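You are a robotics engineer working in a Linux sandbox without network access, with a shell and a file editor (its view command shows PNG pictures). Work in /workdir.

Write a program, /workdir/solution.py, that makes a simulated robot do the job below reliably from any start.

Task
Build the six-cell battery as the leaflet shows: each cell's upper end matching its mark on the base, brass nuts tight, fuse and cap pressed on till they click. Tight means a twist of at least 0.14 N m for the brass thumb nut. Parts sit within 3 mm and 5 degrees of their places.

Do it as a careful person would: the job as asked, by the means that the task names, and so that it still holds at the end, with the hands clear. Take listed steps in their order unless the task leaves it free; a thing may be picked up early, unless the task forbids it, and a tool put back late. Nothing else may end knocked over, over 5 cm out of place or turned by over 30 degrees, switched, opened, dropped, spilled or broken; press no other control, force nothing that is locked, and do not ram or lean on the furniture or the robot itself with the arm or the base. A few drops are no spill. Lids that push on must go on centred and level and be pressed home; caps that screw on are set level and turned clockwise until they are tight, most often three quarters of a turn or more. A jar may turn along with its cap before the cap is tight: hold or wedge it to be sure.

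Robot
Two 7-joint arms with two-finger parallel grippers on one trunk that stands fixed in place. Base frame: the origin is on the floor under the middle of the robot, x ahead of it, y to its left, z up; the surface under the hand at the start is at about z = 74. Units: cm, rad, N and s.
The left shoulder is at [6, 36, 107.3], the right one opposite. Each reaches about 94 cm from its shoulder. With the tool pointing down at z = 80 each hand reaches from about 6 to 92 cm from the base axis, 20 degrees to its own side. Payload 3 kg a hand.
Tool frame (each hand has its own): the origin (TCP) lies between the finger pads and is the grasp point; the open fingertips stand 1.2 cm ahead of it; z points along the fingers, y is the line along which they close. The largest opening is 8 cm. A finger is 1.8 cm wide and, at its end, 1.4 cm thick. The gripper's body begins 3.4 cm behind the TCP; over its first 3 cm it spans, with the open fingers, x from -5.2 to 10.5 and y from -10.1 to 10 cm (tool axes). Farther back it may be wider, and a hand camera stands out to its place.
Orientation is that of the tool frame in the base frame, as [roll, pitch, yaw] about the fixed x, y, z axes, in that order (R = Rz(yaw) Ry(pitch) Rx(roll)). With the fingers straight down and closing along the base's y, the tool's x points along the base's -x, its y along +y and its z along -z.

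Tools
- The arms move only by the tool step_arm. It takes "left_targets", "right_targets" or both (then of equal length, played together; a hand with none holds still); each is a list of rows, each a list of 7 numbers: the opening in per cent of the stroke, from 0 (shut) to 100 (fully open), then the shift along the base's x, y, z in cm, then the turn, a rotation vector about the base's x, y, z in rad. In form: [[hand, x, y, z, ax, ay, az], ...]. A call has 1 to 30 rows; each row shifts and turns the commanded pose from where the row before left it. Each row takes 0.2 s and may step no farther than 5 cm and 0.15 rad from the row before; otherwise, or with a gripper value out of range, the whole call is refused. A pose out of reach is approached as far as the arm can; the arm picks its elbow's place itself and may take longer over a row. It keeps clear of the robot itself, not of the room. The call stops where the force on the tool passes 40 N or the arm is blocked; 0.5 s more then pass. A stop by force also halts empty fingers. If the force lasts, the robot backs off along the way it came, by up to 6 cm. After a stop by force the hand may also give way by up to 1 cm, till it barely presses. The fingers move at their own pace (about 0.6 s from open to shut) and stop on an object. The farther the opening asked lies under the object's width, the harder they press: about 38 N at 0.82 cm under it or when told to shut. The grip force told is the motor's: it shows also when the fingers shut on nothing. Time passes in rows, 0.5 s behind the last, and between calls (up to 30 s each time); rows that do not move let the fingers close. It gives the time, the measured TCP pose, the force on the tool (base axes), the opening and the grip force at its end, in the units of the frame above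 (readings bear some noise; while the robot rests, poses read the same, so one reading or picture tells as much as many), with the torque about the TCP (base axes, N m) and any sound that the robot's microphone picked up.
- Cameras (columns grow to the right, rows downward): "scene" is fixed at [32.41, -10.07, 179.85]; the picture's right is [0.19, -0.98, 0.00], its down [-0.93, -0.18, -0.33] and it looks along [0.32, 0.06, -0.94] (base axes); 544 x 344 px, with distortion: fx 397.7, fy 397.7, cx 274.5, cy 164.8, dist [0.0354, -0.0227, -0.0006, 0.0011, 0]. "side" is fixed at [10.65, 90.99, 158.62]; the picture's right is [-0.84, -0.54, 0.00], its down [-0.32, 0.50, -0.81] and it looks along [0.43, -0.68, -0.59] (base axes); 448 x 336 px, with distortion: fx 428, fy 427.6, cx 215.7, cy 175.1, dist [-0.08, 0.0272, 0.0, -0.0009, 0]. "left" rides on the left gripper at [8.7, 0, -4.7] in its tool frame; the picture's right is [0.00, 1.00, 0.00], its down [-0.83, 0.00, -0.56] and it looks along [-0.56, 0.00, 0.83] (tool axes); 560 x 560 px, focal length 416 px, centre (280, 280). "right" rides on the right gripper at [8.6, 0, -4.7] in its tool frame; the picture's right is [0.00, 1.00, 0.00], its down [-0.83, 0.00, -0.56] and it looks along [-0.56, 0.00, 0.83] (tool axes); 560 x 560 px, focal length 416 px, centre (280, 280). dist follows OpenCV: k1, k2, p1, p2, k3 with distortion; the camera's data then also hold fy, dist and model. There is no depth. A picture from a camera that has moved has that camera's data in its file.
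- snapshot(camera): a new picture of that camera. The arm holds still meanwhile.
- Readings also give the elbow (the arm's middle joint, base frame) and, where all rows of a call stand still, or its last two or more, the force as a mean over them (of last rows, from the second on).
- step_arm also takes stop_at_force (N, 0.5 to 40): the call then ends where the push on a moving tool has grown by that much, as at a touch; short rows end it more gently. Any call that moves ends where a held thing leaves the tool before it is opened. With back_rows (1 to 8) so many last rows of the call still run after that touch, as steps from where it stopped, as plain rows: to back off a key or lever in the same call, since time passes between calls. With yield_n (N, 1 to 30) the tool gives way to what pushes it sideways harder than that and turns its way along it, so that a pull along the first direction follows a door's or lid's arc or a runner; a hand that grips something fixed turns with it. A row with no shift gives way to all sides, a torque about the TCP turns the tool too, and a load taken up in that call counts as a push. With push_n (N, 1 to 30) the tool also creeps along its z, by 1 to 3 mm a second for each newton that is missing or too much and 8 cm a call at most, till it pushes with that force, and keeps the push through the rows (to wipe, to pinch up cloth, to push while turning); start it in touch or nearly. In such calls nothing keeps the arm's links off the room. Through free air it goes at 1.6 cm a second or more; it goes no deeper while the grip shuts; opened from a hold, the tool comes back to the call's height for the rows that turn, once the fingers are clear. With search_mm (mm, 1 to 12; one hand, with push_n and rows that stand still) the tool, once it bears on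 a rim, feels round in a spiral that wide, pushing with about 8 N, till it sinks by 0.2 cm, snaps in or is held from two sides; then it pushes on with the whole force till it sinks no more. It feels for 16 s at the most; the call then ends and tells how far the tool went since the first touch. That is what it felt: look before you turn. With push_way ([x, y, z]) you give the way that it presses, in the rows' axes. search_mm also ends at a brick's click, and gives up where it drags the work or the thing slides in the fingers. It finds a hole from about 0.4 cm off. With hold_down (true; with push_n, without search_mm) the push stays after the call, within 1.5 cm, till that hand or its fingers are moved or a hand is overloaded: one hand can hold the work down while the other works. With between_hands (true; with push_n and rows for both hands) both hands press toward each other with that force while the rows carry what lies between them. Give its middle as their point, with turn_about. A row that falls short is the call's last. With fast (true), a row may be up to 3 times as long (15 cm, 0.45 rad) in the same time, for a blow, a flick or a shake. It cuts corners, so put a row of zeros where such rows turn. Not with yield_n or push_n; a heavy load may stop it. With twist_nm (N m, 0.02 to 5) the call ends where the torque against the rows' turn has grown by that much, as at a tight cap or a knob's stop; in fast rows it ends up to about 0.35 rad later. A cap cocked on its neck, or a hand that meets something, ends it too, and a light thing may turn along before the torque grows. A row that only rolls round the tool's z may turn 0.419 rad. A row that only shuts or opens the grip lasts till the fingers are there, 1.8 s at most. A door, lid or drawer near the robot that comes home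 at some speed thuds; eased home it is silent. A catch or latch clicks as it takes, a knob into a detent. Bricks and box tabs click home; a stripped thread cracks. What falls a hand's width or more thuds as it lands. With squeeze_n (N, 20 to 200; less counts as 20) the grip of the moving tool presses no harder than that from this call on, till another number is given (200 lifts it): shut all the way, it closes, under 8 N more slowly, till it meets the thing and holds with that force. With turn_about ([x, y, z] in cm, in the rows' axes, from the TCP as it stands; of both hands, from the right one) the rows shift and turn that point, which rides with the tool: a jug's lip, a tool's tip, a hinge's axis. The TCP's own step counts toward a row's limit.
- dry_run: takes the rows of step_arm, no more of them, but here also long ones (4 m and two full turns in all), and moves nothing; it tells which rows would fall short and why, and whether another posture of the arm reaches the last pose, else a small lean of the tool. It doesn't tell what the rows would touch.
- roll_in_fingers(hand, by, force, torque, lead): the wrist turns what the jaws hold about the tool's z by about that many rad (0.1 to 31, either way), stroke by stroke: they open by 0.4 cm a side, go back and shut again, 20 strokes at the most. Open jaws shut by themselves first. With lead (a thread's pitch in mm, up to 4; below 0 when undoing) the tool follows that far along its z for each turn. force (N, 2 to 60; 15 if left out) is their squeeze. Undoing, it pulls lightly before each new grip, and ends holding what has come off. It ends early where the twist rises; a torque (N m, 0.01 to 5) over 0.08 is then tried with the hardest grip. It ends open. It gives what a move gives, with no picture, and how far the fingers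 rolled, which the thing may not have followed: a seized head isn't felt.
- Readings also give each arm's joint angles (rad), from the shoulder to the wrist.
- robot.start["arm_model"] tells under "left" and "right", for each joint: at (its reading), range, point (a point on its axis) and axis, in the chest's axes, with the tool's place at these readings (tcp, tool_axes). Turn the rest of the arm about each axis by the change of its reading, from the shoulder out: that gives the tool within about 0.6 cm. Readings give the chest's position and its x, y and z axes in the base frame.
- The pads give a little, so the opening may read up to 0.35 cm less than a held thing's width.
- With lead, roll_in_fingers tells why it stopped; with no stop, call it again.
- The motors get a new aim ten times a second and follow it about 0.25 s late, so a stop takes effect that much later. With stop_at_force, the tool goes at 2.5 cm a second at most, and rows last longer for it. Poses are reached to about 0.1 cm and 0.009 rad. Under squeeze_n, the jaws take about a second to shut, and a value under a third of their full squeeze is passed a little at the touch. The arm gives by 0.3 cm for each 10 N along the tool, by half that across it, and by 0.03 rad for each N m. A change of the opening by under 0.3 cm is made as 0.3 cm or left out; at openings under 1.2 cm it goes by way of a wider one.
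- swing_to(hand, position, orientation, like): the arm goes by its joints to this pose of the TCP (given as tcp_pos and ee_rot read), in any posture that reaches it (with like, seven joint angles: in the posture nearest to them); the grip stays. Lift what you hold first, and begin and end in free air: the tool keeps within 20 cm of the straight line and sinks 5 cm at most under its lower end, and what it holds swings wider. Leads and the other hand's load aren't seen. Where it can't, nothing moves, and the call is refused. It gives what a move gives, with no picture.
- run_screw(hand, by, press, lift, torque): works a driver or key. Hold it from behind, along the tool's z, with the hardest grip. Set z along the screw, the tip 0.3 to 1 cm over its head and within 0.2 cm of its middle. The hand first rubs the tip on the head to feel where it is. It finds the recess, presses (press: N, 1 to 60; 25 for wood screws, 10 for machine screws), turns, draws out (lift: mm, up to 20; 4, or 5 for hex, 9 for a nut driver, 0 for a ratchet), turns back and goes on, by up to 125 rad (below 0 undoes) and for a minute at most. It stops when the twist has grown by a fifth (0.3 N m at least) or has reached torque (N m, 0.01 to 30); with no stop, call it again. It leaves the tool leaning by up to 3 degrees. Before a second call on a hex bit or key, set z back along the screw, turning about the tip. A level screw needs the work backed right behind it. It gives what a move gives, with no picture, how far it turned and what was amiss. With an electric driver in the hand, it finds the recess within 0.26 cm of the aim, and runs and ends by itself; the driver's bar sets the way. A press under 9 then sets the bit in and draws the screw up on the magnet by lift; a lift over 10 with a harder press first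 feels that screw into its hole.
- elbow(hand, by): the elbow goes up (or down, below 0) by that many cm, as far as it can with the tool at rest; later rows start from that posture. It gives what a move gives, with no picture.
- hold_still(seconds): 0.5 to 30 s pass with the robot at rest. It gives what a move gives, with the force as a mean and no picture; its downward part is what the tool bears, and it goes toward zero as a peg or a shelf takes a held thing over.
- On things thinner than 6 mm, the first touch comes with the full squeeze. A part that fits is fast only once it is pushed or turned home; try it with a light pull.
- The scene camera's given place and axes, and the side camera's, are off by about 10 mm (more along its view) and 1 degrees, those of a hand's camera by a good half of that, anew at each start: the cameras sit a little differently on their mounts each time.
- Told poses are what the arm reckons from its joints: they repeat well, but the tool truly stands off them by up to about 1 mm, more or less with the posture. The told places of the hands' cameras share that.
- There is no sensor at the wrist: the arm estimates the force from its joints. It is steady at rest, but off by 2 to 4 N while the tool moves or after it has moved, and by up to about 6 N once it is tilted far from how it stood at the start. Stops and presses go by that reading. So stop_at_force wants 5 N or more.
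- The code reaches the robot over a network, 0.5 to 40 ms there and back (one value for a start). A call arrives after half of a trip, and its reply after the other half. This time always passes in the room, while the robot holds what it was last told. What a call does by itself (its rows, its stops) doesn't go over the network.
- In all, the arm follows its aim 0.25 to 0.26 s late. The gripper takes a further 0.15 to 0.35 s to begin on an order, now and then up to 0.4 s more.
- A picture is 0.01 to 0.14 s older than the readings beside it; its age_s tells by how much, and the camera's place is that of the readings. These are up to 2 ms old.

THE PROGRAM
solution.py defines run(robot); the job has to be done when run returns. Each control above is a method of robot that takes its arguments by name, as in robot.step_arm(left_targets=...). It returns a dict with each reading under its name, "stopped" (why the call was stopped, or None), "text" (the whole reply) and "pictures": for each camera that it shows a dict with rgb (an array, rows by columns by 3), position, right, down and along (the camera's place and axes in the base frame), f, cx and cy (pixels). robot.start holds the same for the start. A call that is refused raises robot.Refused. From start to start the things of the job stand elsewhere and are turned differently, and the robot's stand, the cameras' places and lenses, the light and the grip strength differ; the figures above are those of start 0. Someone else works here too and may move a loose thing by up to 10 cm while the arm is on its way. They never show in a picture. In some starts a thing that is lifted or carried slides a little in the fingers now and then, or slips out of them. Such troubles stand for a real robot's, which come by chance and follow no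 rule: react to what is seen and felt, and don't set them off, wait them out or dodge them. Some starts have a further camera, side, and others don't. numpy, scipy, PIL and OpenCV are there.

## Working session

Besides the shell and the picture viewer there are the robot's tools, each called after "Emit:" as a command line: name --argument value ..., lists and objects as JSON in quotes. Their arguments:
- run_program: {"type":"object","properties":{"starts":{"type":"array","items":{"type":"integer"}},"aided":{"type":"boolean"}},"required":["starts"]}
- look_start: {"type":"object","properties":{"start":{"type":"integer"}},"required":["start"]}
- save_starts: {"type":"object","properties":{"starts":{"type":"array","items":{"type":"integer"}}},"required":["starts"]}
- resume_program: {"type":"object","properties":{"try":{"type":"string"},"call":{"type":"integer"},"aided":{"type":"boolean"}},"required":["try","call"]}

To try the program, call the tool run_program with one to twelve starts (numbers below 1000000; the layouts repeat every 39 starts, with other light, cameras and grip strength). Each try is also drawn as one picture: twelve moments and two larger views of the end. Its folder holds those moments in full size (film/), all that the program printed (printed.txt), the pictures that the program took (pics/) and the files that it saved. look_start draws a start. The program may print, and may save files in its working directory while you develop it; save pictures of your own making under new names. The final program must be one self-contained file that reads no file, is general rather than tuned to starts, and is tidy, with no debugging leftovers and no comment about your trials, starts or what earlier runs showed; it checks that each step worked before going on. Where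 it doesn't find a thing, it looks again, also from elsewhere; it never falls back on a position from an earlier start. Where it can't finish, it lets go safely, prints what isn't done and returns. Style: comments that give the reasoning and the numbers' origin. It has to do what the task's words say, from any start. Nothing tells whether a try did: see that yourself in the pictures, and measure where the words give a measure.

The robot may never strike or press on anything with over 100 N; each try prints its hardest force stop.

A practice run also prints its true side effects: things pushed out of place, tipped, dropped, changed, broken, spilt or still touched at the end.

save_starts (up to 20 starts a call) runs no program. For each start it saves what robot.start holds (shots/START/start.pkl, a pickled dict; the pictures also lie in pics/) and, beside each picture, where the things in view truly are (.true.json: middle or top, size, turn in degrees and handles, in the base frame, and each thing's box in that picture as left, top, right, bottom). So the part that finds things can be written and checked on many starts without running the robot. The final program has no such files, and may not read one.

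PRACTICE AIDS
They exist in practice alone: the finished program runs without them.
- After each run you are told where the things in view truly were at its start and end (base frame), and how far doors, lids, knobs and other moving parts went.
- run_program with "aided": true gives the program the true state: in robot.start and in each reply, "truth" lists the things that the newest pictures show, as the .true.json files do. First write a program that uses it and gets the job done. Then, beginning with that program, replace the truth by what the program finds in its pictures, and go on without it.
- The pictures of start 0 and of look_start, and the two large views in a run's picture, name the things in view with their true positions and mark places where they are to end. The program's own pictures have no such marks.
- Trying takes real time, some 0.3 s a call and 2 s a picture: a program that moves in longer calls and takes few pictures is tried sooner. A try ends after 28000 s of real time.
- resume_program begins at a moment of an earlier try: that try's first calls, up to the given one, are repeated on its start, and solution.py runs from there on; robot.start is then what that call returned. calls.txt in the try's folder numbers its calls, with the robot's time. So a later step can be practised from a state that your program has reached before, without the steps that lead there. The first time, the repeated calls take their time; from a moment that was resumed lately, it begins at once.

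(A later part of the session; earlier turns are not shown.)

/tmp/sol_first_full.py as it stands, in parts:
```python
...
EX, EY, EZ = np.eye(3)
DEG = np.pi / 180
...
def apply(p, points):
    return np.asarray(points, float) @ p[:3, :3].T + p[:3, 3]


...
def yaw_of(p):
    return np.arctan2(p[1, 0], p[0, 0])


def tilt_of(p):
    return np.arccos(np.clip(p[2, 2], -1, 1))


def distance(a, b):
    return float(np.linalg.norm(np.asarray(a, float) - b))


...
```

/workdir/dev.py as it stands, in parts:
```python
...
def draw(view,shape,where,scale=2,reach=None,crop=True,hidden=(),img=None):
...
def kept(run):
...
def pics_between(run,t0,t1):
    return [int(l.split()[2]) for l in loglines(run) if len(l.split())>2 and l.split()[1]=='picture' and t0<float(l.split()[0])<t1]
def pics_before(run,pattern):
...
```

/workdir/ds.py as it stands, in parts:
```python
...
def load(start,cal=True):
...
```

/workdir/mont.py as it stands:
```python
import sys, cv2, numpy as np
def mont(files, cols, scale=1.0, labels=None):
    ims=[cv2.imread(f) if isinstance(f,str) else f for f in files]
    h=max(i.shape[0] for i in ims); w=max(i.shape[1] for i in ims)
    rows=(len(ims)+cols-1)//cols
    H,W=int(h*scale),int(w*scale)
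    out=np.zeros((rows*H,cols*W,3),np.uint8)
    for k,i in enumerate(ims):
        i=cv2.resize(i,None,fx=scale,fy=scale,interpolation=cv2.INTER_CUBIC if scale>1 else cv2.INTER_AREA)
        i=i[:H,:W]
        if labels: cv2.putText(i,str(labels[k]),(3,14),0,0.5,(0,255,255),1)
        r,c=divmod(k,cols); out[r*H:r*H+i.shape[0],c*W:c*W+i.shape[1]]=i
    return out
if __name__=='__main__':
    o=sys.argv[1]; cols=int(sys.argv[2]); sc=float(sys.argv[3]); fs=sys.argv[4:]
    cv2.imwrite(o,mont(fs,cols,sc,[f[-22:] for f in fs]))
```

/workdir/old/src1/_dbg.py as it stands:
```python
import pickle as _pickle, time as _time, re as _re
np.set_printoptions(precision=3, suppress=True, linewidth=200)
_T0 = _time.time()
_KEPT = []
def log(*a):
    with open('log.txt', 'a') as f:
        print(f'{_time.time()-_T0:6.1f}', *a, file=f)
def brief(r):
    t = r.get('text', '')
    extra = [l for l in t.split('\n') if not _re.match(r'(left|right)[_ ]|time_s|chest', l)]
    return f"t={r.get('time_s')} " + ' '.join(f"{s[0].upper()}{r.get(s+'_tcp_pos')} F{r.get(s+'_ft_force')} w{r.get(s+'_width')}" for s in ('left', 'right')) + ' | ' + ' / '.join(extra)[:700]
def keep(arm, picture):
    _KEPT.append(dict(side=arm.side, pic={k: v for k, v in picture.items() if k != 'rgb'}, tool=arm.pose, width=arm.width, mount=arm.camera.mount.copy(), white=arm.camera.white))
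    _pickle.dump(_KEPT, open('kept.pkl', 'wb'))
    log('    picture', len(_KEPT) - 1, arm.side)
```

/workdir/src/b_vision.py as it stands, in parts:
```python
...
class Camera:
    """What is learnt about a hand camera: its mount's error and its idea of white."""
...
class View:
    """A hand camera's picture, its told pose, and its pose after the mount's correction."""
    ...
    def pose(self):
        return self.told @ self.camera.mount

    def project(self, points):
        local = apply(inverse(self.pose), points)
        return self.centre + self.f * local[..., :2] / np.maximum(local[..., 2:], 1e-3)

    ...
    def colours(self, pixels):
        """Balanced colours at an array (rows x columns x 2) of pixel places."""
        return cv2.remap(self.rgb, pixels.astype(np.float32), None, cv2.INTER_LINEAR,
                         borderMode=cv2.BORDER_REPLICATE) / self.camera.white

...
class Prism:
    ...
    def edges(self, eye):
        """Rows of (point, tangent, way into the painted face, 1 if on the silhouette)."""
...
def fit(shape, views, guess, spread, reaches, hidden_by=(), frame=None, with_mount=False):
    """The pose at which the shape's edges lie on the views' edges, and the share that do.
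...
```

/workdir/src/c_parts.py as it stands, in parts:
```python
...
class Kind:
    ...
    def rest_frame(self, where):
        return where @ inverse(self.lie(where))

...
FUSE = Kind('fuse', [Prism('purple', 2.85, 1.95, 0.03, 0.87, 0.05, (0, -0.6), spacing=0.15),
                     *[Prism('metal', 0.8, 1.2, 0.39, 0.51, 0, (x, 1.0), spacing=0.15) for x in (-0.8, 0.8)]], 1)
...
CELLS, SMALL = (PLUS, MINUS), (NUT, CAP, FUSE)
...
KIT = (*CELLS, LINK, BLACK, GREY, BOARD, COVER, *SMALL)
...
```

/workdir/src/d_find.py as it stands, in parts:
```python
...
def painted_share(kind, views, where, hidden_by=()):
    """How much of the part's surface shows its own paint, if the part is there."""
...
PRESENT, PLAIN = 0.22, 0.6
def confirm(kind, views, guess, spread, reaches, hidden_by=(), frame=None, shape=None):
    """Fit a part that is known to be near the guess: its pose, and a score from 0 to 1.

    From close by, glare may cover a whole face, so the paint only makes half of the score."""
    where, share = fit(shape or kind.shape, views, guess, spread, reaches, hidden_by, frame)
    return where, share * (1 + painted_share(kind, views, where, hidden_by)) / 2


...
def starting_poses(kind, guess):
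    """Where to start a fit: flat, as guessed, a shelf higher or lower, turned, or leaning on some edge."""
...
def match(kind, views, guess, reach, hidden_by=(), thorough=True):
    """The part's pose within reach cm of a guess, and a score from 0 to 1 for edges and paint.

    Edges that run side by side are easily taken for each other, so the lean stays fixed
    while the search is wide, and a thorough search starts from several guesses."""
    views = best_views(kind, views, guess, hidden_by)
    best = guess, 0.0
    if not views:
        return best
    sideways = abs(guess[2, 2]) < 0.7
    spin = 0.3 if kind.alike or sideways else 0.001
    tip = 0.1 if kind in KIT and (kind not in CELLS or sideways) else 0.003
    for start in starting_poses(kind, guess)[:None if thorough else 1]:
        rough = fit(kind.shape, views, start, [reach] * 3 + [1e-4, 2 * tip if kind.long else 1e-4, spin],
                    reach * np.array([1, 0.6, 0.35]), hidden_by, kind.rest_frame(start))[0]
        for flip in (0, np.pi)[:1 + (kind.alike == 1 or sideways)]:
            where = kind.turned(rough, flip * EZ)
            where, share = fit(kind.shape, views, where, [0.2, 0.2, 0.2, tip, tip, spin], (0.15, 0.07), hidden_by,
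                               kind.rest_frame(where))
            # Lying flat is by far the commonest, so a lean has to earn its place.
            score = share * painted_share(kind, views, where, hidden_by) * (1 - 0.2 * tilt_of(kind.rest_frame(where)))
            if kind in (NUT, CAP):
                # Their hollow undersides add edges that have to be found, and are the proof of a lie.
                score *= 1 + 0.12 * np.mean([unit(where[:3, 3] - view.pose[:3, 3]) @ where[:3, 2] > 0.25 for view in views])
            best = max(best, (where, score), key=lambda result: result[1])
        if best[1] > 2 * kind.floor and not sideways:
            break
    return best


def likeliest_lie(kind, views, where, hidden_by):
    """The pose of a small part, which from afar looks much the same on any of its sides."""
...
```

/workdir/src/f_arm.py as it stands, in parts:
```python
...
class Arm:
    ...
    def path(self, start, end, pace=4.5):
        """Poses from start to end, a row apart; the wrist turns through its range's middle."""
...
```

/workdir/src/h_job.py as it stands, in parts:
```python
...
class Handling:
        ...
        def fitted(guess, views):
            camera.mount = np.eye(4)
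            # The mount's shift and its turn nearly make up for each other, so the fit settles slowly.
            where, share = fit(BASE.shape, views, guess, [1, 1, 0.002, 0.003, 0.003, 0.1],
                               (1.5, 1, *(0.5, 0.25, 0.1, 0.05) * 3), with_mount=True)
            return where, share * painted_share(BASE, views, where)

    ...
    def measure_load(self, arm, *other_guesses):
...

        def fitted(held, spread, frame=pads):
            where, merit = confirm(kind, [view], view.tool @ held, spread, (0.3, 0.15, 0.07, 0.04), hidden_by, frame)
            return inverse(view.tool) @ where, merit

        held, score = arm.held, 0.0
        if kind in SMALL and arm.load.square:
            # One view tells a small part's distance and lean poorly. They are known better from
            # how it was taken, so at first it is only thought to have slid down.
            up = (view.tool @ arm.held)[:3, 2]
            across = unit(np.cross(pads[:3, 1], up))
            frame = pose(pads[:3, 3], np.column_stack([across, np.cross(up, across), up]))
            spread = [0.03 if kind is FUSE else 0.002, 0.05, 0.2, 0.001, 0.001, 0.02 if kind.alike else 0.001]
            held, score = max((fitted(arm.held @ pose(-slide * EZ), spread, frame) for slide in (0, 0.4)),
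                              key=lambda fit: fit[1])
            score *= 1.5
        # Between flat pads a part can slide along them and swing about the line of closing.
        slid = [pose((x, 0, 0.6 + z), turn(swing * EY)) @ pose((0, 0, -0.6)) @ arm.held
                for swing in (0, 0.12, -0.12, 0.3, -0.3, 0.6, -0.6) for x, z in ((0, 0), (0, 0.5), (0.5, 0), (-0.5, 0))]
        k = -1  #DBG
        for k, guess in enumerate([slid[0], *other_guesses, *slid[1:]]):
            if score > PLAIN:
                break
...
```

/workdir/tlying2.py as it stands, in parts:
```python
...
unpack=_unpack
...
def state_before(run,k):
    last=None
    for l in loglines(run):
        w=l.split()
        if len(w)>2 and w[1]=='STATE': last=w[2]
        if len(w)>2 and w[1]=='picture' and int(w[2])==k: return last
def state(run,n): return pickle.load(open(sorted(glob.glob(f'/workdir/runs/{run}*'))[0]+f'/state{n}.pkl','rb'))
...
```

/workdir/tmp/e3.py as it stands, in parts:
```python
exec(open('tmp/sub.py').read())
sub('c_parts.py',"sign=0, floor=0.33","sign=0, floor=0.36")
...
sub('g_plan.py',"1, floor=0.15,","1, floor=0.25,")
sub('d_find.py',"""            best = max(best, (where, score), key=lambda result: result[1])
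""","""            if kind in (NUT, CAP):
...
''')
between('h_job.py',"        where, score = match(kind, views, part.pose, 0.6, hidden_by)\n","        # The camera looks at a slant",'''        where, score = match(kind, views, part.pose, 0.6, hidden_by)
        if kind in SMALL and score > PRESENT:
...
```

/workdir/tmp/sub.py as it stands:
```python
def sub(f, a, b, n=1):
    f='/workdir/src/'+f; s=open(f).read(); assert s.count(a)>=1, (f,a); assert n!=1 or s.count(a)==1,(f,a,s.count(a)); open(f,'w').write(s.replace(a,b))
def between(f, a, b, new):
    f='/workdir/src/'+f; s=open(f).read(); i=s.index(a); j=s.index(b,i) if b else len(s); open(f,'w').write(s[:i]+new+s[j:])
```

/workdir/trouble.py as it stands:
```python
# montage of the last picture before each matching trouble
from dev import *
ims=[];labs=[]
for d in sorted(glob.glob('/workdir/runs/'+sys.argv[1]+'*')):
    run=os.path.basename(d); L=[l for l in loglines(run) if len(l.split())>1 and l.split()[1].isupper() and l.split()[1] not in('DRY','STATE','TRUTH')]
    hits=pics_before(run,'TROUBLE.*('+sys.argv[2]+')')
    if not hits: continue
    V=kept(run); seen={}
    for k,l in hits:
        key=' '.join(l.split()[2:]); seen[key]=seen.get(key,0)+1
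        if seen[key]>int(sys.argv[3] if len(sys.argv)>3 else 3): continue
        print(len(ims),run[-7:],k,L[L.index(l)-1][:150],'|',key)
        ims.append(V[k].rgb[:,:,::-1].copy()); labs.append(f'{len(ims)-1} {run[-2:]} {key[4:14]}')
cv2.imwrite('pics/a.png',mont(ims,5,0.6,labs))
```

```bash
cd /workdir && ./lg 039_start78 | awk '$1>1354 && $1<1390' | cut -c1-210; cat > tmp/v.py <<'E'
from dev import *
run=sys.argv[1]; t0,t1=float(sys.argv[2]),float(sys.argv[3]); V=kept(run); ks=pics_between(run,t0,t1)
sc=float(sys.argv[4]) if len(sys.argv)>4 else 0.7
cv2.imwrite('pics/a.png',mont([V[k].rgb[:,:,::-1].copy() for k in ks],4,sc,[str(k) for k in ks]))
E
PYTHONPATH=$PYTHONPATH:/workdir python3 tmp/v.py 039_start78 1356 1389
```

```text
1354.2     +'right': 2} t=1246.2 R[49.87, 1.77, 78.28] F[-2.1, -0.8, -0.8] w4.07 J[0.1, 0.7, 0.6, 2.1, -1.6, 0.5, 1.8] | 
1354.4     +'right': 1, 'stop_at_force': 8} t=1246.9 R[49.87, 1.77, 78.29] F[-2.1, -0.8, -0.8] w4.07 J[0.1, 0.7, 0.6, 2.1, -1.6, 0.5, 1.8] | 
1354.8     picture 343 right
1354.8 TAKE right fuse 0.75 cost 0.8 lean 23 True [-0.018  0.101  0.001  0.    -0.     0.001]
1355.3     +'right': 4, 'stop_at_force': 7} t=1248.7 R[51.12, 1.98, 75.55] F[-3.3, -2.7, -1.4] w4.07 J[0.1, 0.8, 0.6, 2.1, -1.6, 0.5, 1.8] | 
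1355.6     +'right': 1, 'squeeze_n': 200} t=1249.8 R[51.15, 1.98, 75.54] F[-2.2, -2.7, -0.5] w2.81 J[0.1, 0.8, 0.6, 2.0, -1.6, 0.5, 1.8] | 
1355.6 GRIP 2.81 2.85
1356.0     +'right': 3} t=1250.9 R[51.12, 2.0, 79.03] F[-2.4, -2.6, -0.8] w2.81 J[0.1, 0.7, 0.6, 2.1, -1.5, 0.5, 1.7] | 
1356.4     picture 344 right
1356.5 HELD fuse 0.69 0 [ 0.028 -0.004  0.    -0.     0.    -0.002]
1356.5 STATE 1053 13
1356.6 PUT right fuse (0, 0) (3.141592653589793, 10.5)
1359.2     +'right': 30} t=1257.5 R[69.34, 2.07, 89.11] F[-5.2, -2.9, -1.1] w2.81 J[0.3, 0.7, 0.3, 1.8, -2.1, 0.8, -0.7] | 
1359.5     +'right': 1} t=1258.2 R[70.1, 1.95, 89.17] F[-5.1, -4.6, -1.2] w2.81 J[0.3, 0.7, 0.3, 1.8, -2.1, 0.8, -0.8] | 
1359.9     picture 345 right
1360.6     +'right': 7} t=1260.2 R[69.67, -9.98, 89.22] F[-5.2, -5.7, -1.8] w2.81 J[0.2, 0.5, 0.3, 2.0, -2.4, 0.7, -0.6] | 
1361.0     picture 346 right
1361.2 LOCATE 2 0.51 0.51 [73.669 -1.073 74.   ] [ 0.     0.117 -0.09  -0.001 -0.004 -0.   ]
1362.7     +'right': 6} t=1262.1 R[72.33, -4.0, 88.58] F[-5.2, -5.1, -2.5] w2.81 J[0.2, 0.7, 0.3, 1.8, -2.3, 0.7, -0.7] | 
1363.1     picture 347 right
1363.1 HELD fuse 0.74 1 [ 0.002  0.633 -0.268 -0.107  0.     0.   ]
1364.3     +'right': 1} t=1263.0 R[72.12, -3.97, 88.88] F[-4.4, -3.4, -2.3] w2.81 J[0.2, 0.7, 0.3, 1.8, -2.1, 0.6, -0.8] | 
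1365.3     +'right': 1, 'stop_at_force': 8} t=1263.7 R[72.21, -4.01, 88.32] F[-3.0, -5.1, 0.7] w2.81 J[0.2, 0.7, 0.3, 1.8, -2.1, 0.6, -0.8] | 
1365.7     picture 348 right
1365.7 HELD fuse 0.81 1 [-0.03  -0.067  0.01  -0.005  0.     0.001]
1366.0 LOCATE 3 0.54 0.54 [73.676 -1.092 74.   ] [ 0.019  0.008 -0.    -0.    -0.     0.001]
1368.3     +'right': 2} t=1265.0 R[72.22, -4.12, 88.11] F[-3.3, -3.1, -2.7] w2.81 J[0.2, 0.7, 0.3, 1.8, -2.1, 0.6, -0.8] | 
1370.0     +'right': 2} t=1265.9 R[72.23, -4.12, 88.13] F[-5.4, -2.1, -2.5] w2.81 J[0.2, 0.7, 0.3, 1.8, -2.1, 0.6, -0.8] | 
1371.7     +'right': 2} t=1266.8 R[72.35, -4.22, 88.23] F[-2.7, -4.0, -0.7] w2.81 J[0.2, 0.7, 0.3, 1.8, -2.1, 0.6, -0.8] | 
1373.4     +'right': 2} t=1267.7 R[72.36, -4.1, 88.19] F[-3.6, -3.3, -0.3] w2.81 J[0.2, 0.7, 0.3, 1.8, -2.1, 0.6, -0.8] | 
1374.8     +'right': 2} t=1268.6 R[72.32, -4.12, 88.16] F[-3.5, -2.7, -0.4] w2.81 J[0.2, 0.7, 0.3, 1.8, -2.1, 0.6, -0.8] | 
1376.1     +'right': 2} t=1269.5 R[72.29, -4.23, 88.18] F[-4.3, -3.8, -2.3] w2.81 J[0.2, 0.7, 0.3, 1.8, -2.1, 0.6, -0.8] | 
1376.1 AT [ 3.588 -0.01  12.175  2.988 -0.01  12.172]
1383.1     +'right': 11, 'stop_at_force': 14} t=1272.4 R[72.33, -4.2, 86.92] F[-2.5, -3.9, -0.8] w2.81 J[0.2, 0.7, 0.3, 1.8, -2.2, 0.6, -0.8] | stopped in row 11 (right hand): the force on the tool changed by a
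1383.5     picture 349 right
1383.6 HELD fuse 0.76 1 [-0.013  0.001  0.     0.     0.     0.001]
1383.6 IN 10.92 False
1385.9     +'right': 1} t=1273.5 R[72.25, -4.19, 86.93] F[-2.8, -4.5, -1.2] w4.12 J[0.2, 0.7, 0.3, 1.8, -2.2, 0.6, -0.8] | 
1386.2     +'right': 3} t=1274.7 R[72.23, -4.16, 89.95] F[-5.1, -4.0, -1.4] w4.12 J[0.2, 0.6, 0.3, 1.8, -2.1, 0.6, -0.8] | 
1386.2 STATE 1074 13
1386.8     +'right': 8} t=1276.8 R[73.22, -10.14, 93.92] F[-1.9, -2.0, -1.4] w8.0 J[-0.1, 0.8, 0.7, 1.4, -0.5, 1.1, -2.5] | 
1387.3     picture 350 right
1387.6     +'right': 3} t=1278.0 R[73.58, 1.87, 93.91] F[0.9, -3.2, -0.7] w8.0 J[0.2, 1.0, 0.7, 1.0, -0.6, 1.3, -2.4] | 
1388.0     picture 351 right
1388.2 LOCATE 2 0.47 0.47 [73.626 -1.116 74.   ] [ 0.026 -0.05   0.     0.    -0.    -0.   ]
1388.4 SEEN fuse 0.0 [ 2.915 -0.022 11.824  3.515 -0.022 11.823]
1388.4 TROUBLE the fuse did not stay in its place
1388.9 TRUTH base[73.6, -1.0, 79.4]y-92t0 link strip[73.6, -0.9, 75.3]y-92t0 black cell holder[73.6, -0.9, 76.2]y-92t0 grey cell holder[73.6, -0.9, 82.2]y88t0 contact board[73.6, -1.0, 83.8]y-92t0 cover[73.6, -
1388.9 STATE 1079 13
1389.1     +'right': 2} t=1279.4 R[73.64, 1.81, 99.91] F[0.6, -0.9, 0.5] w8.0 J[0.2, 1.0, 0.7, 0.9, -0.5, 1.4, -2.4] | 
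```

View /workdir/pics/a.png

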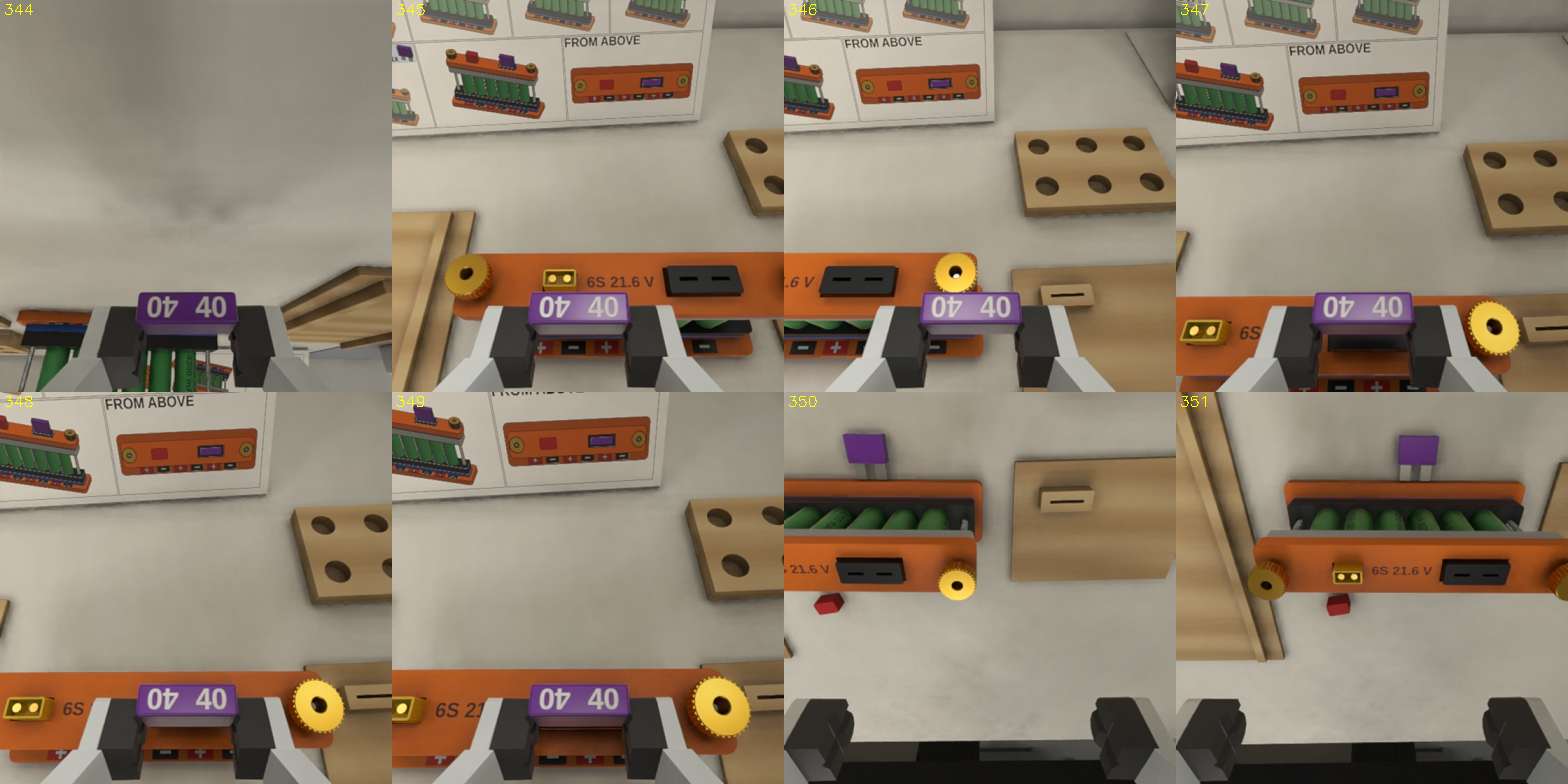

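```bash
cd /workdir && cat tmp/theld2.py; ls -la tmp/heldset.pkl; ls tmp
```

```text
exec(open('tmp/theld.py').read().split("if __name__")[0])
def constrained2(kind,view,before):
    pads=view.tool@pose((0,0,0.6)); up=(view.tool@before)[:3,2]; across=unit(np.cross(pads[:3,1],up))
    frame=pose(pads[:3,3],np.column_stack([across,np.cross(up,across),up]))
    spread=[0.03 if kind is FUSE else 0.002,0.05,0.2,0.001,0.001,0.02 if kind.alike else 0.001]
    return max((confirm(kind,[view],view.tool@before@pose(-s*EZ),spread,(0.15,0.07,0.04),(),frame) for s in (0,-0.15,0.15,0.3,0.5)),key=lambda f:f[1])
A=[]
for c,kind,v in cases():
    if c['run']=='start113' and kind is NUT: continue
    w,s=constrained(kind,v,c['before']); w2,s2=constrained2(kind,v,c['before'])
    # what wrong starts get
    bad=max(constrained2(kind,v,pose((0,0,0.6),turn(sw*EY))@pose((0,0,-0.6))@c['before'])[1] for sw in (0.25,-0.25))
    A.append((s,s2,bad))
    if s2<0.55 or abs(s-s2)>0.1: print(c['run'],c['t'],kind.name,round(s,2),round(s2,2),'swung',round(bad,2),difference(v.tool@c['before'],w2)[:3])
print(np.percentile(A,[5,25,50,75,95],axis=0))
-rw-r--r-- 1 agent agent 87629368 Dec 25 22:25 tmp/heldset.pkl
a.png
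a.py
a.txt
b.png
b.txt
c.png
cal.py
cal113.py
cal50.py
calq.py
conf.py
d.png
e1.py
e2.py
e3.py
false.py
far.py
held.py
heldset.pkl
insp.py
m.png
mkheld.py
mon.txt
mount36.pkl
mounts.pkl
o1
o2
p39.py
parts39.pkl
parts40.pkl
parts41.pkl
parts42.pkl
parts43.pkl
parts44.pkl
parts45.pkl
parts46.pkl
parts47.pkl
parts48.pkl
parts49.pkl
parts50.pkl
parts51.pkl
parts52.pkl
picks.py
room39.pkl
room40.pkl
room41.pkl
room42.pkl
room43.pkl
room44.pkl
room45.pkl
room46.pkl
room47.pkl
room48.pkl
room49.pkl
room50.pkl
room51.pkl
room52.pkl
rough.py
sub.py
t1.py
theld.py
theld2.py
truth.pkl
v.py
```

```bash
cd /workdir && cat > tmp/e.py <<'E'
exec(open('tmp/sub.py').read())
sub('h_job.py','''        def fitted(held, spread, frame=pads):
            where, merit = confirm(kind, [view], view.tool @ held, spread, (0.3, 0.15, 0.07, 0.04), hidden_by, frame)''','''        def fitted(held, spread, frame=pads, reaches=(0.3, 0.15, 0.07, 0.04)):
            where, merit = confirm(kind, [view], view.tool @ held, spread, reaches, hidden_by, frame)''')
sub('h_job.py','''            held, score = max((fitted(arm.held @ pose(-slide * EZ), spread, frame) for slide in (0, 0.4)),
                              key=lambda fit: fit[1])''','''            # Narrow searches from several starts, as the battery behind it is full of edges.
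            held, score = max((fitted(arm.held @ pose(-slide * EZ), spread, frame, (0.15, 0.07, 0.04))
                               for slide in (0, -0.15, 0.15, 0.3, 0.5)), key=lambda fit: fit[1])''')
E
python3 tmp/e.py; ./ls_ 039_start84 220 | grep -E "fuse|TROUBLE|LIES" | grep -v TRUTH | cut -c1-220 | sed -E 's/FOUND.*(fuse[^ ]*.*)/FOUND \1/' | tail -22; ./ls_ 039_start84 2000 | grep TRUTH | tail -1 | grep -o "fuse[^t]*t[0-9.]*"; python3 trouble.py 039_start84 "fuse is not" 4
```

```text
1062.5 LIES [(5, (0.2)), (113, (0.06)), (90, (0.09))]
1062.5 INSPECT fuse 0.29 [ 46.825 -12.619  74.458] 5 [-0.189 -0.022  0.057  0.172  0.14  -0.007]
1062.5 TROUBLE the fuse is not where it seemed to be
1142.7 TROUBLE the fuse was not found
1176.6 FOUND fuse[ 47.2 -12.9  75. ]t19s0.59
1179.1 PICK 1.27 left fuse
1184.5 LIES [(25, (0.21)), (87, (0.08)), (90, (0.09))]
1184.5 INSPECT fuse 0.33 [ 46.97  -12.607  74.467] 25 [-0.057 -0.098  0.072  0.023 -0.156 -0.046]
1184.5 TROUBLE the fuse is not where it seemed to be
1214.0 TROUBLE the fuse was not found
1246.9 FOUND fuse[ 47.2 -12.9  74.9]t10s0.65
1250.3 PICK 1.24 left fuse
1256.6 LIES [(7, (0.23)), (91, (0.09)), (90, (0.1))]
1256.6 INSPECT fuse 0.35 [ 46.843 -12.588  74.496] 7 [-0.101 -0.099  0.084  0.054  0.026  0.028]
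1256.6 TROUBLE the fuse is not where it seemed to be
1314.5 TROUBLE the fuse was not found
1345.9 FOUND fuse[ 47.2 -12.9  74.9]t9s0.61
1348.2 PICK 1.26 left fuse
1353.8 LIES [(26, (0.2)), (91, (0.06)), (90, (0.09))]
1353.8 INSPECT fuse 0.31 [ 47.005 -12.576  74.449] 26 [ 0.027 -0.155  0.073 -0.102 -0.276  0.001]
1353.8 TROUBLE the fuse is not where it seemed to be
1383.3 TROUBLE the fuse was not found
fuse[46.8, -12.5, 74.8]y39t80
0 start84 234 1062.5 INSPECT fuse 0.29 [ 46.825 -12.619  74.458] 5 [-0.189 -0.022  0.057  0.172  0.14  -0.007] | the fuse is not where it seemed to be
1 start84 272 1184.5 INSPECT fuse 0.33 [ 46.97  -12.607  74.467] 25 [-0.057 -0.098  0.072  0.023 -0.156 -0.046] | the fuse is not where it seemed to be
2 start84 310 1256.6 INSPECT fuse 0.35 [ 46.843 -12.588  74.496] 7 [-0.101 -0.099  0.084  0.054  0.026  0.028] | the fuse is not where it seemed to be
3 start84 348 1353.8 INSPECT fuse 0.31 [ 47.005 -12.576  74.449] 26 [ 0.027 -0.155  0.073 -0.102 -0.276  0.001] | the fuse is not where it seemed to be
```

```bash
cd /workdir && cat > tmp/v2.py <<'E'
from dev import *
V=kept('039_start84'); 
p=np.array([46.8,-12.5,74.8]); ims=[]
for k in (233,234,271,272):
    v=V[k]; c=v.project(p[None])[0].astype(int); im=v.rgb[max(c[1]-110,0):c[1]+110,max(c[0]-110,0):c[0]+110,::-1]
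    ims.append(cv2.resize(im,(440,440),interpolation=cv2.INTER_CUBIC))
cv2.imwrite('pics/a.png',np.hstack(ims))
E
PYTHONPATH=$PYTHONPATH:/workdir python3 tmp/v2.py; sed -n 1,149p src/b_vision.py
```

```text
# ---------------------------------------------------------------------------
# Pictures and colours
# ---------------------------------------------------------------------------

# Each paint: hue (degrees, middle and half width), range of saturation and range of
# brightness, all after dividing by the table top's colour as the same camera sees it.
PAINTS = {
    'orange': ((23, 8), (0.58, 1.1), (0.25, 9)),
    'red': ((0, 11), (0.48, 1.1), (0.15, 9)),
    'brass': ((41, 12), (0.52, 1.1), (0.20, 9)),
    'green': ((133, 27), (0.28, 1.1), (0.12, 9)),
    'blue': ((220, 12), (0.42, 1.1), (0.18, 9)),
    'purple': ((272, 18), (0.28, 1.1), (0.18, 9)),
    'wood': ((37, 11), (0.22, 0.60), (0.20, 9)),
    'black': (None, (-1, 0.40), (-1, 0.42)),
    'grey': ((220, 40), (0.05, 0.22), (0.50, 9)),
    'metal': (None, (-1, 0.25), (0.30, 9)),
    'table': (None, (-1, 0.12), (0.62, 1.4)),
}


def ramp(value, low, high, soft):
    """1 well inside low..high, 0 well outside, one half on the limits."""
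    return np.clip(np.minimum(value - low, high - value) / soft + 0.5, 0, 1)


def likeness(colours, paint):
    """How much balanced colours (an array of rows x columns x 3) look like a paint."""
    hue, saturation, value = np.moveaxis(cv2.cvtColor(colours, cv2.COLOR_RGB2HSV), -1, 0)
    hues, saturations, values = PAINTS[paint]
    result = ramp(saturation, *saturations, 0.06) * ramp(value, *values, 0.1)
    if hues:
        result *= ramp((hue - hues[0] + 180) % 360 - 180, -hues[1], hues[1], 5)
    return result


# A hand camera's told pose in its tool's frame: the mean over many starts' readings.
CAMERA = pose((8.572, 0, -4.748), turn(-0.5975 * EY) @ turn(np.pi / 2 * EZ))


def table_colour(images):
    """The commonest bright colour: the table top, which fills most of any view from above."""
    pixels = np.log(np.concatenate([rgb[::8, ::8].reshape(-1, 3) for rgb in images]) + 1.0)
    bright = pixels[pixels.mean(1) > np.percentile(pixels.mean(1), 40)]
    colour = np.median(bright, axis=0)
    for _ in range(4):
        colour = np.median(bright[np.ptp(bright - colour, axis=1) < 0.15], axis=0)
    return np.exp(colour).astype(np.float32)


class Camera:
    """What is learnt about a hand camera: its mount's error and its idea of white."""

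    def __init__(self):
        self.mount = np.eye(4)
        self.white = np.full(3, 160, np.float32)
        self.calibrated = False


class View:
    """A hand camera's picture, its told pose, and its pose after the mount's correction."""

    def __init__(self, picture, camera, solids=()):
        axes = np.column_stack([picture[k] for k in ('right', 'down', 'along')])
        self.told = pose(picture['position'], Rotation.from_matrix(axes).as_matrix())
        self.camera = camera
        self.f = picture['f']
        # The told centre counts from the picture's corner, arrays from the first pixel's middle.
        self.centre = np.array([picture['cx'], picture['cy']]) - 0.5
        self.rgb = picture['rgb']
        self.size = np.array(self.rgb.shape[1::-1])
        self.solids = list(solids)

    @property
    def tool(self):
        return self.told @ inverse(CAMERA)

    @property
    def pose(self):
        return self.told @ self.camera.mount

    def project(self, points):
        local = apply(inverse(self.pose), points)
        return self.centre + self.f * local[..., :2] / np.maximum(local[..., 2:], 1e-3)

    def ray(self, pixels):
        xy = (np.asarray(pixels, float) - self.centre) / self.f
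        return unit(np.concatenate([xy, np.ones_like(xy[..., :1])], -1) @ self.pose[:3, :3].T)

    def inside(self, pixels, margin=2):
        return np.all((pixels > margin) & (pixels < self.size - 1 - margin), axis=-1)

    def colours(self, pixels):
        """Balanced colours at an array (rows x columns x 2) of pixel places."""
        return cv2.remap(self.rgb, pixels.astype(np.float32), None, cv2.INTER_LINEAR,
                         borderMode=cv2.BORDER_REPLICATE) / self.camera.white

    def sees(self, points, solids=()):
        """Which points lie in the picture with no finger, nor any of solids, in front."""
        free = self.inside(self.project(points))
        for solid in [*self.solids, *solids]:
            free &= ~blocks(solid, points, self.pose[:3, 3])
        return free


# ---------------------------------------------------------------------------
# Shapes: every part is a few upright prisms, with rims (holes, prints) on top or underneath
# ---------------------------------------------------------------------------

def outline(length, width, radius=0.0, at=(0, 0), spacing=0.25):
    """Points round a rectangle with rounded corners, and the outward normals there."""
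    points, normals = [], []
    half = np.array([length, width]) / 2 - radius
    for k, corner in enumerate([(1, 1), (-1, 1), (-1, -1), (1, -1)]):
        count = max(int(radius * np.pi / 2 / spacing), 3) if radius else 0
        for angle in (k + (np.arange(count) + 0.5) / max(count, 1)) * np.pi / 2:
            normal = np.array([np.cos(angle), np.sin(angle)])
            points.append(half * corner + radius * normal)
            normals.append(normal)
        normal = np.round([-np.sin(k * np.pi / 2), np.cos(k * np.pi / 2)])
        along = np.array([-normal[1], normal[0]])
        span = 2 * half[k % 2]
        count = max(int(span / spacing), 2) if span > 1e-6 else 0
        for s in (np.arange(count) + 0.5) / max(count, 1) * span:
            points.append(half * corner + radius * normal + s * along)
            normals.append(normal)
    return np.array(points) + at, np.array(normals)


def circle(diameter, at=(0, 0)):
    return outline(diameter, diameter, diameter / 2, at, spacing=min(0.2, diameter / 6))


class Prism:
    def __init__(self, paint, length, width, low, high, radius=0.0, at=(0, 0), rims=(),
                 spacing=0.25, under=()):
        self.paint, self.low, self.high, self.radius = paint, low, high, radius
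        self.rims, self.under = rims, under
        self.points, self.normals = outline(length, width, radius, at, spacing)
        self.spacing = spacing
        self.corners = at + np.array([(1, 1), (-1, 1), (-1, -1), (1, -1)]) * (
            np.array([length, width]) / 2 - radius)
        # For hiding what is behind it, eight sides are near enough to any outline.
        sides = np.array([(np.cos(a), np.sin(a), 0) for a in np.arange(8) * np.pi / 4])
        self.planes = np.vstack([sides, EZ, -EZ])
        self.offsets = np.r_[(self.corners @ sides[:, :2].T).max(0) + radius, high, -low]

    def moved(self, x, z):
        other = copy.copy(self)
```

View /workdir/pics/a.png

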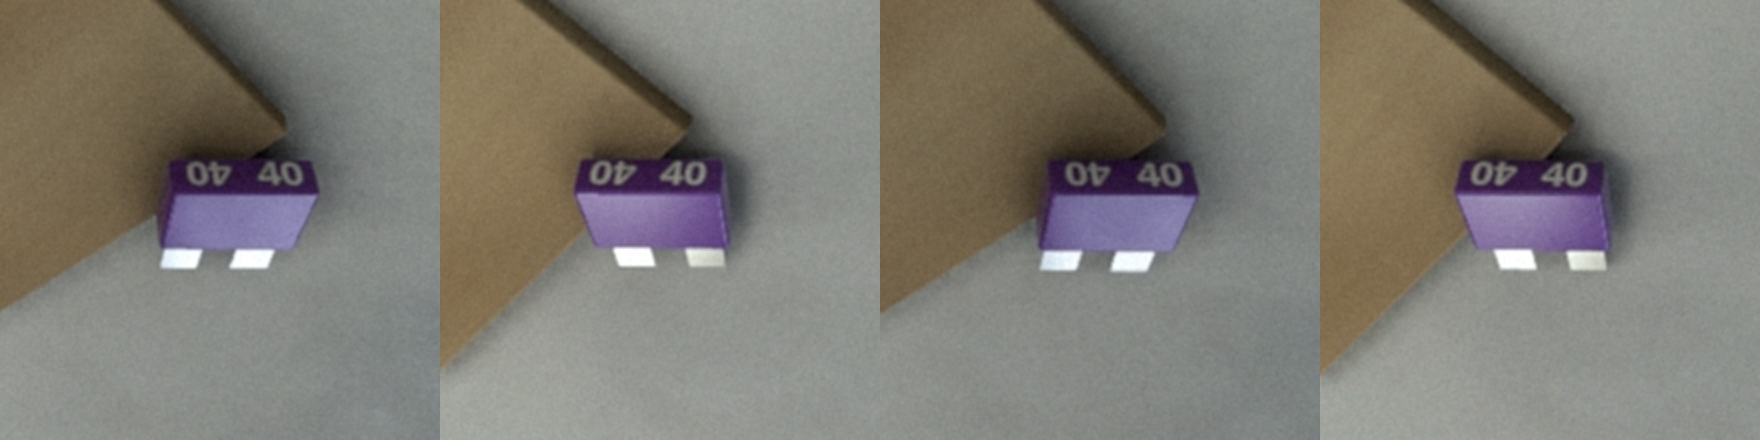

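```bash
cd /workdir && cat > tmp/v3.py <<'E'
from tlying2 import *
run='039_start84'; V=kept(run); ims=[]
for k in (234,272,310,348):
    s=state(run,state_before(run,k)); p=[unpack(t) for t in s['loose'] if t[0]=='fuse'][0]
    views=[V[k-1],V[k]]
    w,sc=match(FUSE,views,p.pose,0.6)
    w2=likeliest_lie(FUSE,views,w,())
    print(k,round(sc,2),apply(w2,FUSE.middle),round(tilt_of(w2)/DEG),round(yaw_of(w2)/DEG),confirm(FUSE,views,w2,[0.01]*6,(0.07,))[1],painted_share(FUSE,views,w2), fit(FUSE.shape,views,w2,[0.01]*6,(0.07,))[1])
    if k<300: ims+=[draw(v,FUSE.shape,w2,4) for v in views]
    v=views[0]; c=v.colours(v.project(apply(w2,np.array([[0,-0.6,0.87],[0.8,-1.0,0.87],[0,-1.57,0.1],[0.8,1.2,0.5]])))[None]); print(cv2.cvtColor(c,cv2.COLOR_RGB2HSV)[0].round(2).tolist())
cv2.imwrite('pics/a.png',mont(ims,4,1))
E
PYTHONPATH=$PYTHONPATH:/workdir python3 tmp/v3.py
```

```text
234 0.42 [ 47.151 -13.096  74.936] 5 38 0.29575896220940207 0.5531108088207685 0.38095238095238093
[[250.60000610351562, 0.3100000023841858, 1.2300000190734863], [252.75, 0.33000001311302185, 1.159999966621399], [32.81999969482422, 0.3799999952316284, 0.25999999046325684], [218.9600067138672, 0.07999999821186066, 1.8600000143051147]]Traceback (most recent call last):
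  File "/workdir/tmp/v3.py", line 4, in <module>
    s=state(run,state_before(run,k)); p=[unpack(t) for t in s['loose'] if t[0]=='fuse'][0]
                                        ~~~~~~~~~~~~~~~~~~~~~~~~~~~~~~~~~~~~~~~~~~~~~~~^^^
IndexError: list index out of range
```

```bash
cd /workdir && cat > tmp/v3.py <<'E'
from tlying2 import *
run='039_start84'; V=kept(run); ims=[]
s=state(run,state_before(run,234)); p=[unpack(t) for t in s['loose'] if t[0]=='fuse'][0]
for k in (234,272):
    views=[V[k-1],V[k]]
    w,sc=match(FUSE,views,p.pose,0.6)
    w2=likeliest_lie(FUSE,views,w,())
    print(k,round(sc,2),apply(w2,FUSE.middle),round(tilt_of(w2)/DEG),round(yaw_of(w2)/DEG),confirm(FUSE,views,w2,[0.01]*6,(0.07,))[1],painted_share(FUSE,views,w2), fit(FUSE.shape,views,w2,[0.01]*6,(0.07,))[1])
    ims+=[draw(v,FUSE.shape,w2,4) for v in views]
    for st in starting_poses(FUSE,p.pose)[:10]:
        w,q=fit(FUSE.shape,views,st,[0.6]*3+[0.3]*3,(0.6,0.36,0.2,0.15,0.07,0.07))
        print('   ',round(q,2),apply(w,FUSE.middle),round(tilt_of(w)/DEG),w[:3,2])
cv2.imwrite('pics/a.png',mont(ims,4,1))
E
PYTHONPATH=$PYTHONPATH:/workdir python3 tmp/v3.py; ./ls_ 039_start84 3000 | grep -E "^ *[0-9.]+ (FOUND|CAL)" | head -3 | cut -c1-700
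```

```text
234 0.42 [ 47.151 -13.096  74.936] 5 38 0.29575896220940207 0.5531108088207685 0.38095238095238093
    0.7 [ 47.169 -13.169  75.129] 16 [-0.282  0.024  0.959]
    0.71 [ 47.169 -13.174  75.132] 17 [-0.284  0.023  0.959]
    0.64 [ 47.184 -13.106  74.993] 13 [-0.231 -0.018  0.973]
    0.69 [ 47.168 -13.174  75.132] 16 [-0.282  0.024  0.959]
    0.24 [ 47.113 -12.936  74.684] 7 [-0.083  0.083  0.993]
    0.21 [ 47.169 -12.975  74.951] 24 [-0.403 -0.059  0.913]
    0.33 [ 47.293 -12.689  75.096] 15 [-0.256 -0.004  0.967]
    0.62 [ 47.193 -13.106  74.969] 13 [-0.223 -0.034  0.974]
    0.7 [ 47.15  -13.086  75.045] 15 [-0.256  0.025  0.966]
    0.67 [ 47.156 -13.124  75.086] 16 [-0.275  0.023  0.961]
272 0.43 [ 47.119 -13.121  74.991] 25 39 0.3299086053332774 0.5683378215809244 0.4197952218430034
    0.75 [ 47.133 -13.13   75.103] 16 [-0.282  0.021  0.959]
    0.75 [ 47.135 -13.134  75.108] 17 [-0.284  0.021  0.959]
    0.66 [ 47.171 -13.093  74.976] 13 [-0.228 -0.023  0.973]
    0.75 [ 47.133 -13.13   75.104] 16 [-0.282  0.021  0.959]
    0.21 [ 47.083 -12.842  74.615] 7 [-0.089  0.092  0.992]
    0.21 [ 47.148 -13.012  74.987] 23 [-0.389 -0.051  0.92 ]
    0.24 [ 47.133 -12.665  75.207] 13 [-0.2   -0.114  0.973]
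    0.67 [ 47.172 -13.094  74.972] 13 [-0.226 -0.026  0.974]
    0.72 [ 47.123 -13.075  75.038] 15 [-0.258  0.024  0.966]
    0.76 [ 47.131 -13.122  75.095] 16 [-0.281  0.021  0.959]
  54.5 CAL left 7 0.79 0.88 [-0.228 -0.754 -0.074  0.005 -0.005  0.011] True
  89.2 CAL right 7 0.78 0.9 [ 0.076  0.335 -0.219  0.012 -0.008  0.002] True
 232.0 FOUND base[72.1  3.1 74.6]t0s0.71 plus [ 87.9 -17.2  77.6]t0s0.61 plus [81.8 -1.  77.7]t0s0.60 plus [62.4 -0.8 77.6]t0s0.49 minus[ 72.2 -22.   78.2]t0s0.50 minus[ 76.4 -11.2  78.2]t0s0.48 minus[ 71.7 -16.9  78.3]t0s0.43 link [62.3 27.1 75.7]t2s0.86 black[69.2 23.9 75.7]t4s0.77 grey [46.3 26.  74.6]t1s0.84 conta[80.3 26.7 75.5]t1s0.70 cover[53.1  8.3 74.5]t1s0.80 nut[ 58.2 -23.   74.8]t3s0.82 nut[ 85.4 -27.1  74.9]t32s0.69 cap[ 92.3 -21.8  74.8]t1s0.80 fuse[ 47.2 -12.9  74.9]t7s0.57
```

```bash
cd /workdir && cat > tmp/mkinsp.py <<'E'
from tlying2 import *
out=[]
for d in sorted(glob.glob('runs/039*')+glob.glob('runs/038*')+glob.glob('runs/037*')):
    run=os.path.basename(d); hits=pics_before(run,r'INSPECT (nut|cap|fuse)')
    if not hits: continue
    V=kept(run)
    for k,l in hits:
        w=l.split(); name=w[2]
        try: s=state(run,state_before(run,k))
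        except Exception: continue
        xyz=np.array(l[l.index('[')+1:l.index(']')].split(),float)
        ps=[unpack(t) for t in s['loose'] if t[0]==name]
        ps=[p for p in ps if distance(p.pose[:3,3],xyz)<2.5]
        if not ps: continue
        vs=[V[k-1],V[k]]
        out.append(dict(run=run,k=k,name=name,guess=ps[0].pose,line=l[:90],views=[(v.told,v.f,v.centre,v.rgb,v.solids,v.camera.mount,v.camera.white) for v in vs]))
pickle.dump(out,open('tmp/inspset.pkl','wb')); print(len(out))
E
PYTHONPATH=$PYTHONPATH:/workdir python3 tmp/mkinsp.py
cat > tmp/tinsp.py <<'E'
from tlying2 import *
def mk(t):
    v=View.__new__(View); v.camera=Camera(); v.told,v.f,v.centre,v.rgb,v.solids,v.camera.mount,v.camera.white=t; v.size=np.array(v.rgb.shape[1::-1]); return v
R=[]; t0=time.time()
for c in pickle.load(open('tmp/inspset.pkl','rb'))[int(sys.argv[2])::2]:
    kind=[k for k in KIT if k.name==c['name']][0]; views=[mk(t) for t in c['views']]
    w,s=match(kind,views,c['guess'],0.6)
    if s>PRESENT: w=likeliest_lie(kind,views,w,())
    s=confirm(kind,views,w,[0.01]*6,(0.07,))[1]
    R.append((c['run'],c['k'],c['name'],s,tilt_of(w)/DEG,apply(w,kind.middle)))
pickle.dump(R,open(f'tmp/insp_{sys.argv[1]}{sys.argv[2]}.pkl','wb')); print(time.time()-t0)
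E
export PYTHONPATH=$PYTHONPATH:/workdir; python3 tmp/tinsp.py old 0 & python3 tmp/tinsp.py old 1; wait
cat > tmp/e.py <<'E'
exec(open('tmp/sub.py').read())
sub('d_find.py','''        rough = fit(kind.shape, views, start, [reach] * 3 + [1e-4, 2 * tip if kind.long else 1e-4, spin],''','''        roll = 2 * tip if kind in SMALL and tilt_of(kind.rest_frame(start)) > 0.05 else 1e-4
        rough = fit(kind.shape, views, start, [reach] * 3 + [roll, 2 * tip if kind.long else roll, spin],''')
sub('d_find.py','''    Edges that run side by side are easily taken for each other, so the lean stays fixed
    while the search is wide, and a thorough search starts from several guesses."""''','''    Edges that run side by side are easily taken for each other, so a flat part stays flat and a
    strip keeps its roll while the search is wide. A thorough search starts from several guesses."""''')
E
python3 tmp/e.py; python3 tmp/tinsp.py new 0 & python3 tmp/tinsp.py new 1; wait
cat > tmp/cmpi.py <<'E'
import pickle,sys,numpy as np
A,B=[sum([pickle.load(open(f'tmp/insp_{n}{i}.pkl','rb')) for i in (0,1)],[]) for n in sys.argv[1:3]]
for a,b in zip(A,B):
    if abs(a[3]-b[3])>0.06 or abs(a[4]-b[4])>4 or b[3]<0.55: print(a[:3],round(a[3],2),round(a[4]),'->',round(b[3],2),round(b[4]),(b[5]-a[5]).round(2))
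print(len(A),np.percentile([a[3] for a in A],[5,25,50]),np.percentile([a[3] for a in B],[5,25,50]))
E
python3 tmp/cmpi.py old new
```

```text
139
126.63382053375244
128.5489022731781
114.06902408599854
118.95167565345764
('037_start58', 72, 'nut') 0.36 2 -> 0.36 2 [0. 0. 0.]
('037_start58', 285, 'nut') 0.47 4 -> 0.49 158 [0.02 0.22 0.36]
('037_start59', 152, 'nut') 0.44 178 -> 0.44 178 [0. 0. 0.]
('037_start59', 194, 'nut') 0.49 179 -> 0.49 179 [0. 0. 0.]
('037_start59', 236, 'nut') 0.5 179 -> 0.5 179 [0. 0. 0.]
('037_start59', 427, 'nut') 0.49 179 -> 0.49 179 [0. 0. 0.]
('039_start106', 166, 'nut') 0.67 2 -> 0.7 6 [-0.03 -0.01 -0.02]
('039_start106', 183, 'fuse') 0.47 1 -> 0.47 1 [0. 0. 0.]
('039_start106', 213, 'fuse') 0.52 1 -> 0.49 2 [ 0.03  0.04 -0.01]
('039_start84', 234, 'fuse') 0.3 5 -> 0.58 17 [ 0.02 -0.07  0.19]
('039_start89', 215, 'nut') 0.55 1 -> 0.58 5 [ 0.03  0.01 -0.  ]
('037_start58', 264, 'nut') 0.63 177 -> 0.77 136 [ 0.03 -0.03 -0.19]
('037_start59', 103, 'cap') 0.77 89 -> 0.83 89 [-0.01  0.01  0.01]
('037_start59', 215, 'nut') 0.5 179 -> 0.5 179 [0. 0. 0.]
('037_start59', 257, 'nut') 0.51 179 -> 0.51 179 [0. 0. 0.]
('037_start59', 305, 'cap') 0.29 29 -> 0.29 18 [-0.09 -0.12 -0.18]
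('037_start59', 406, 'nut') 0.61 2 -> 0.48 178 [ 0.02  0.   -0.03]
('037_start59', 448, 'nut') 0.48 179 -> 0.48 179 [0. 0. 0.]
('037_start61', 263, 'nut') 0.72 7 -> 0.79 13 [-0.01 -0.   -0.02]
('039_start102', 197, 'nut') 0.73 37 -> 0.73 42 [-0.01  0.01  0.04]
('039_start106', 171, 'nut') 0.53 3 -> 0.5 10 [-0.02  0.13 -0.01]
('039_start106', 198, 'fuse') 0.51 1 -> 0.51 1 [-0. -0. -0.]
('039_start106', 208, 'fuse') 0.52 1 -> 0.53 3 [-0.02 -0.02 -0.01]
139 [0.48739438 0.71292783 0.7945041 ] [0.49265064 0.71676234 0.79754887]
```

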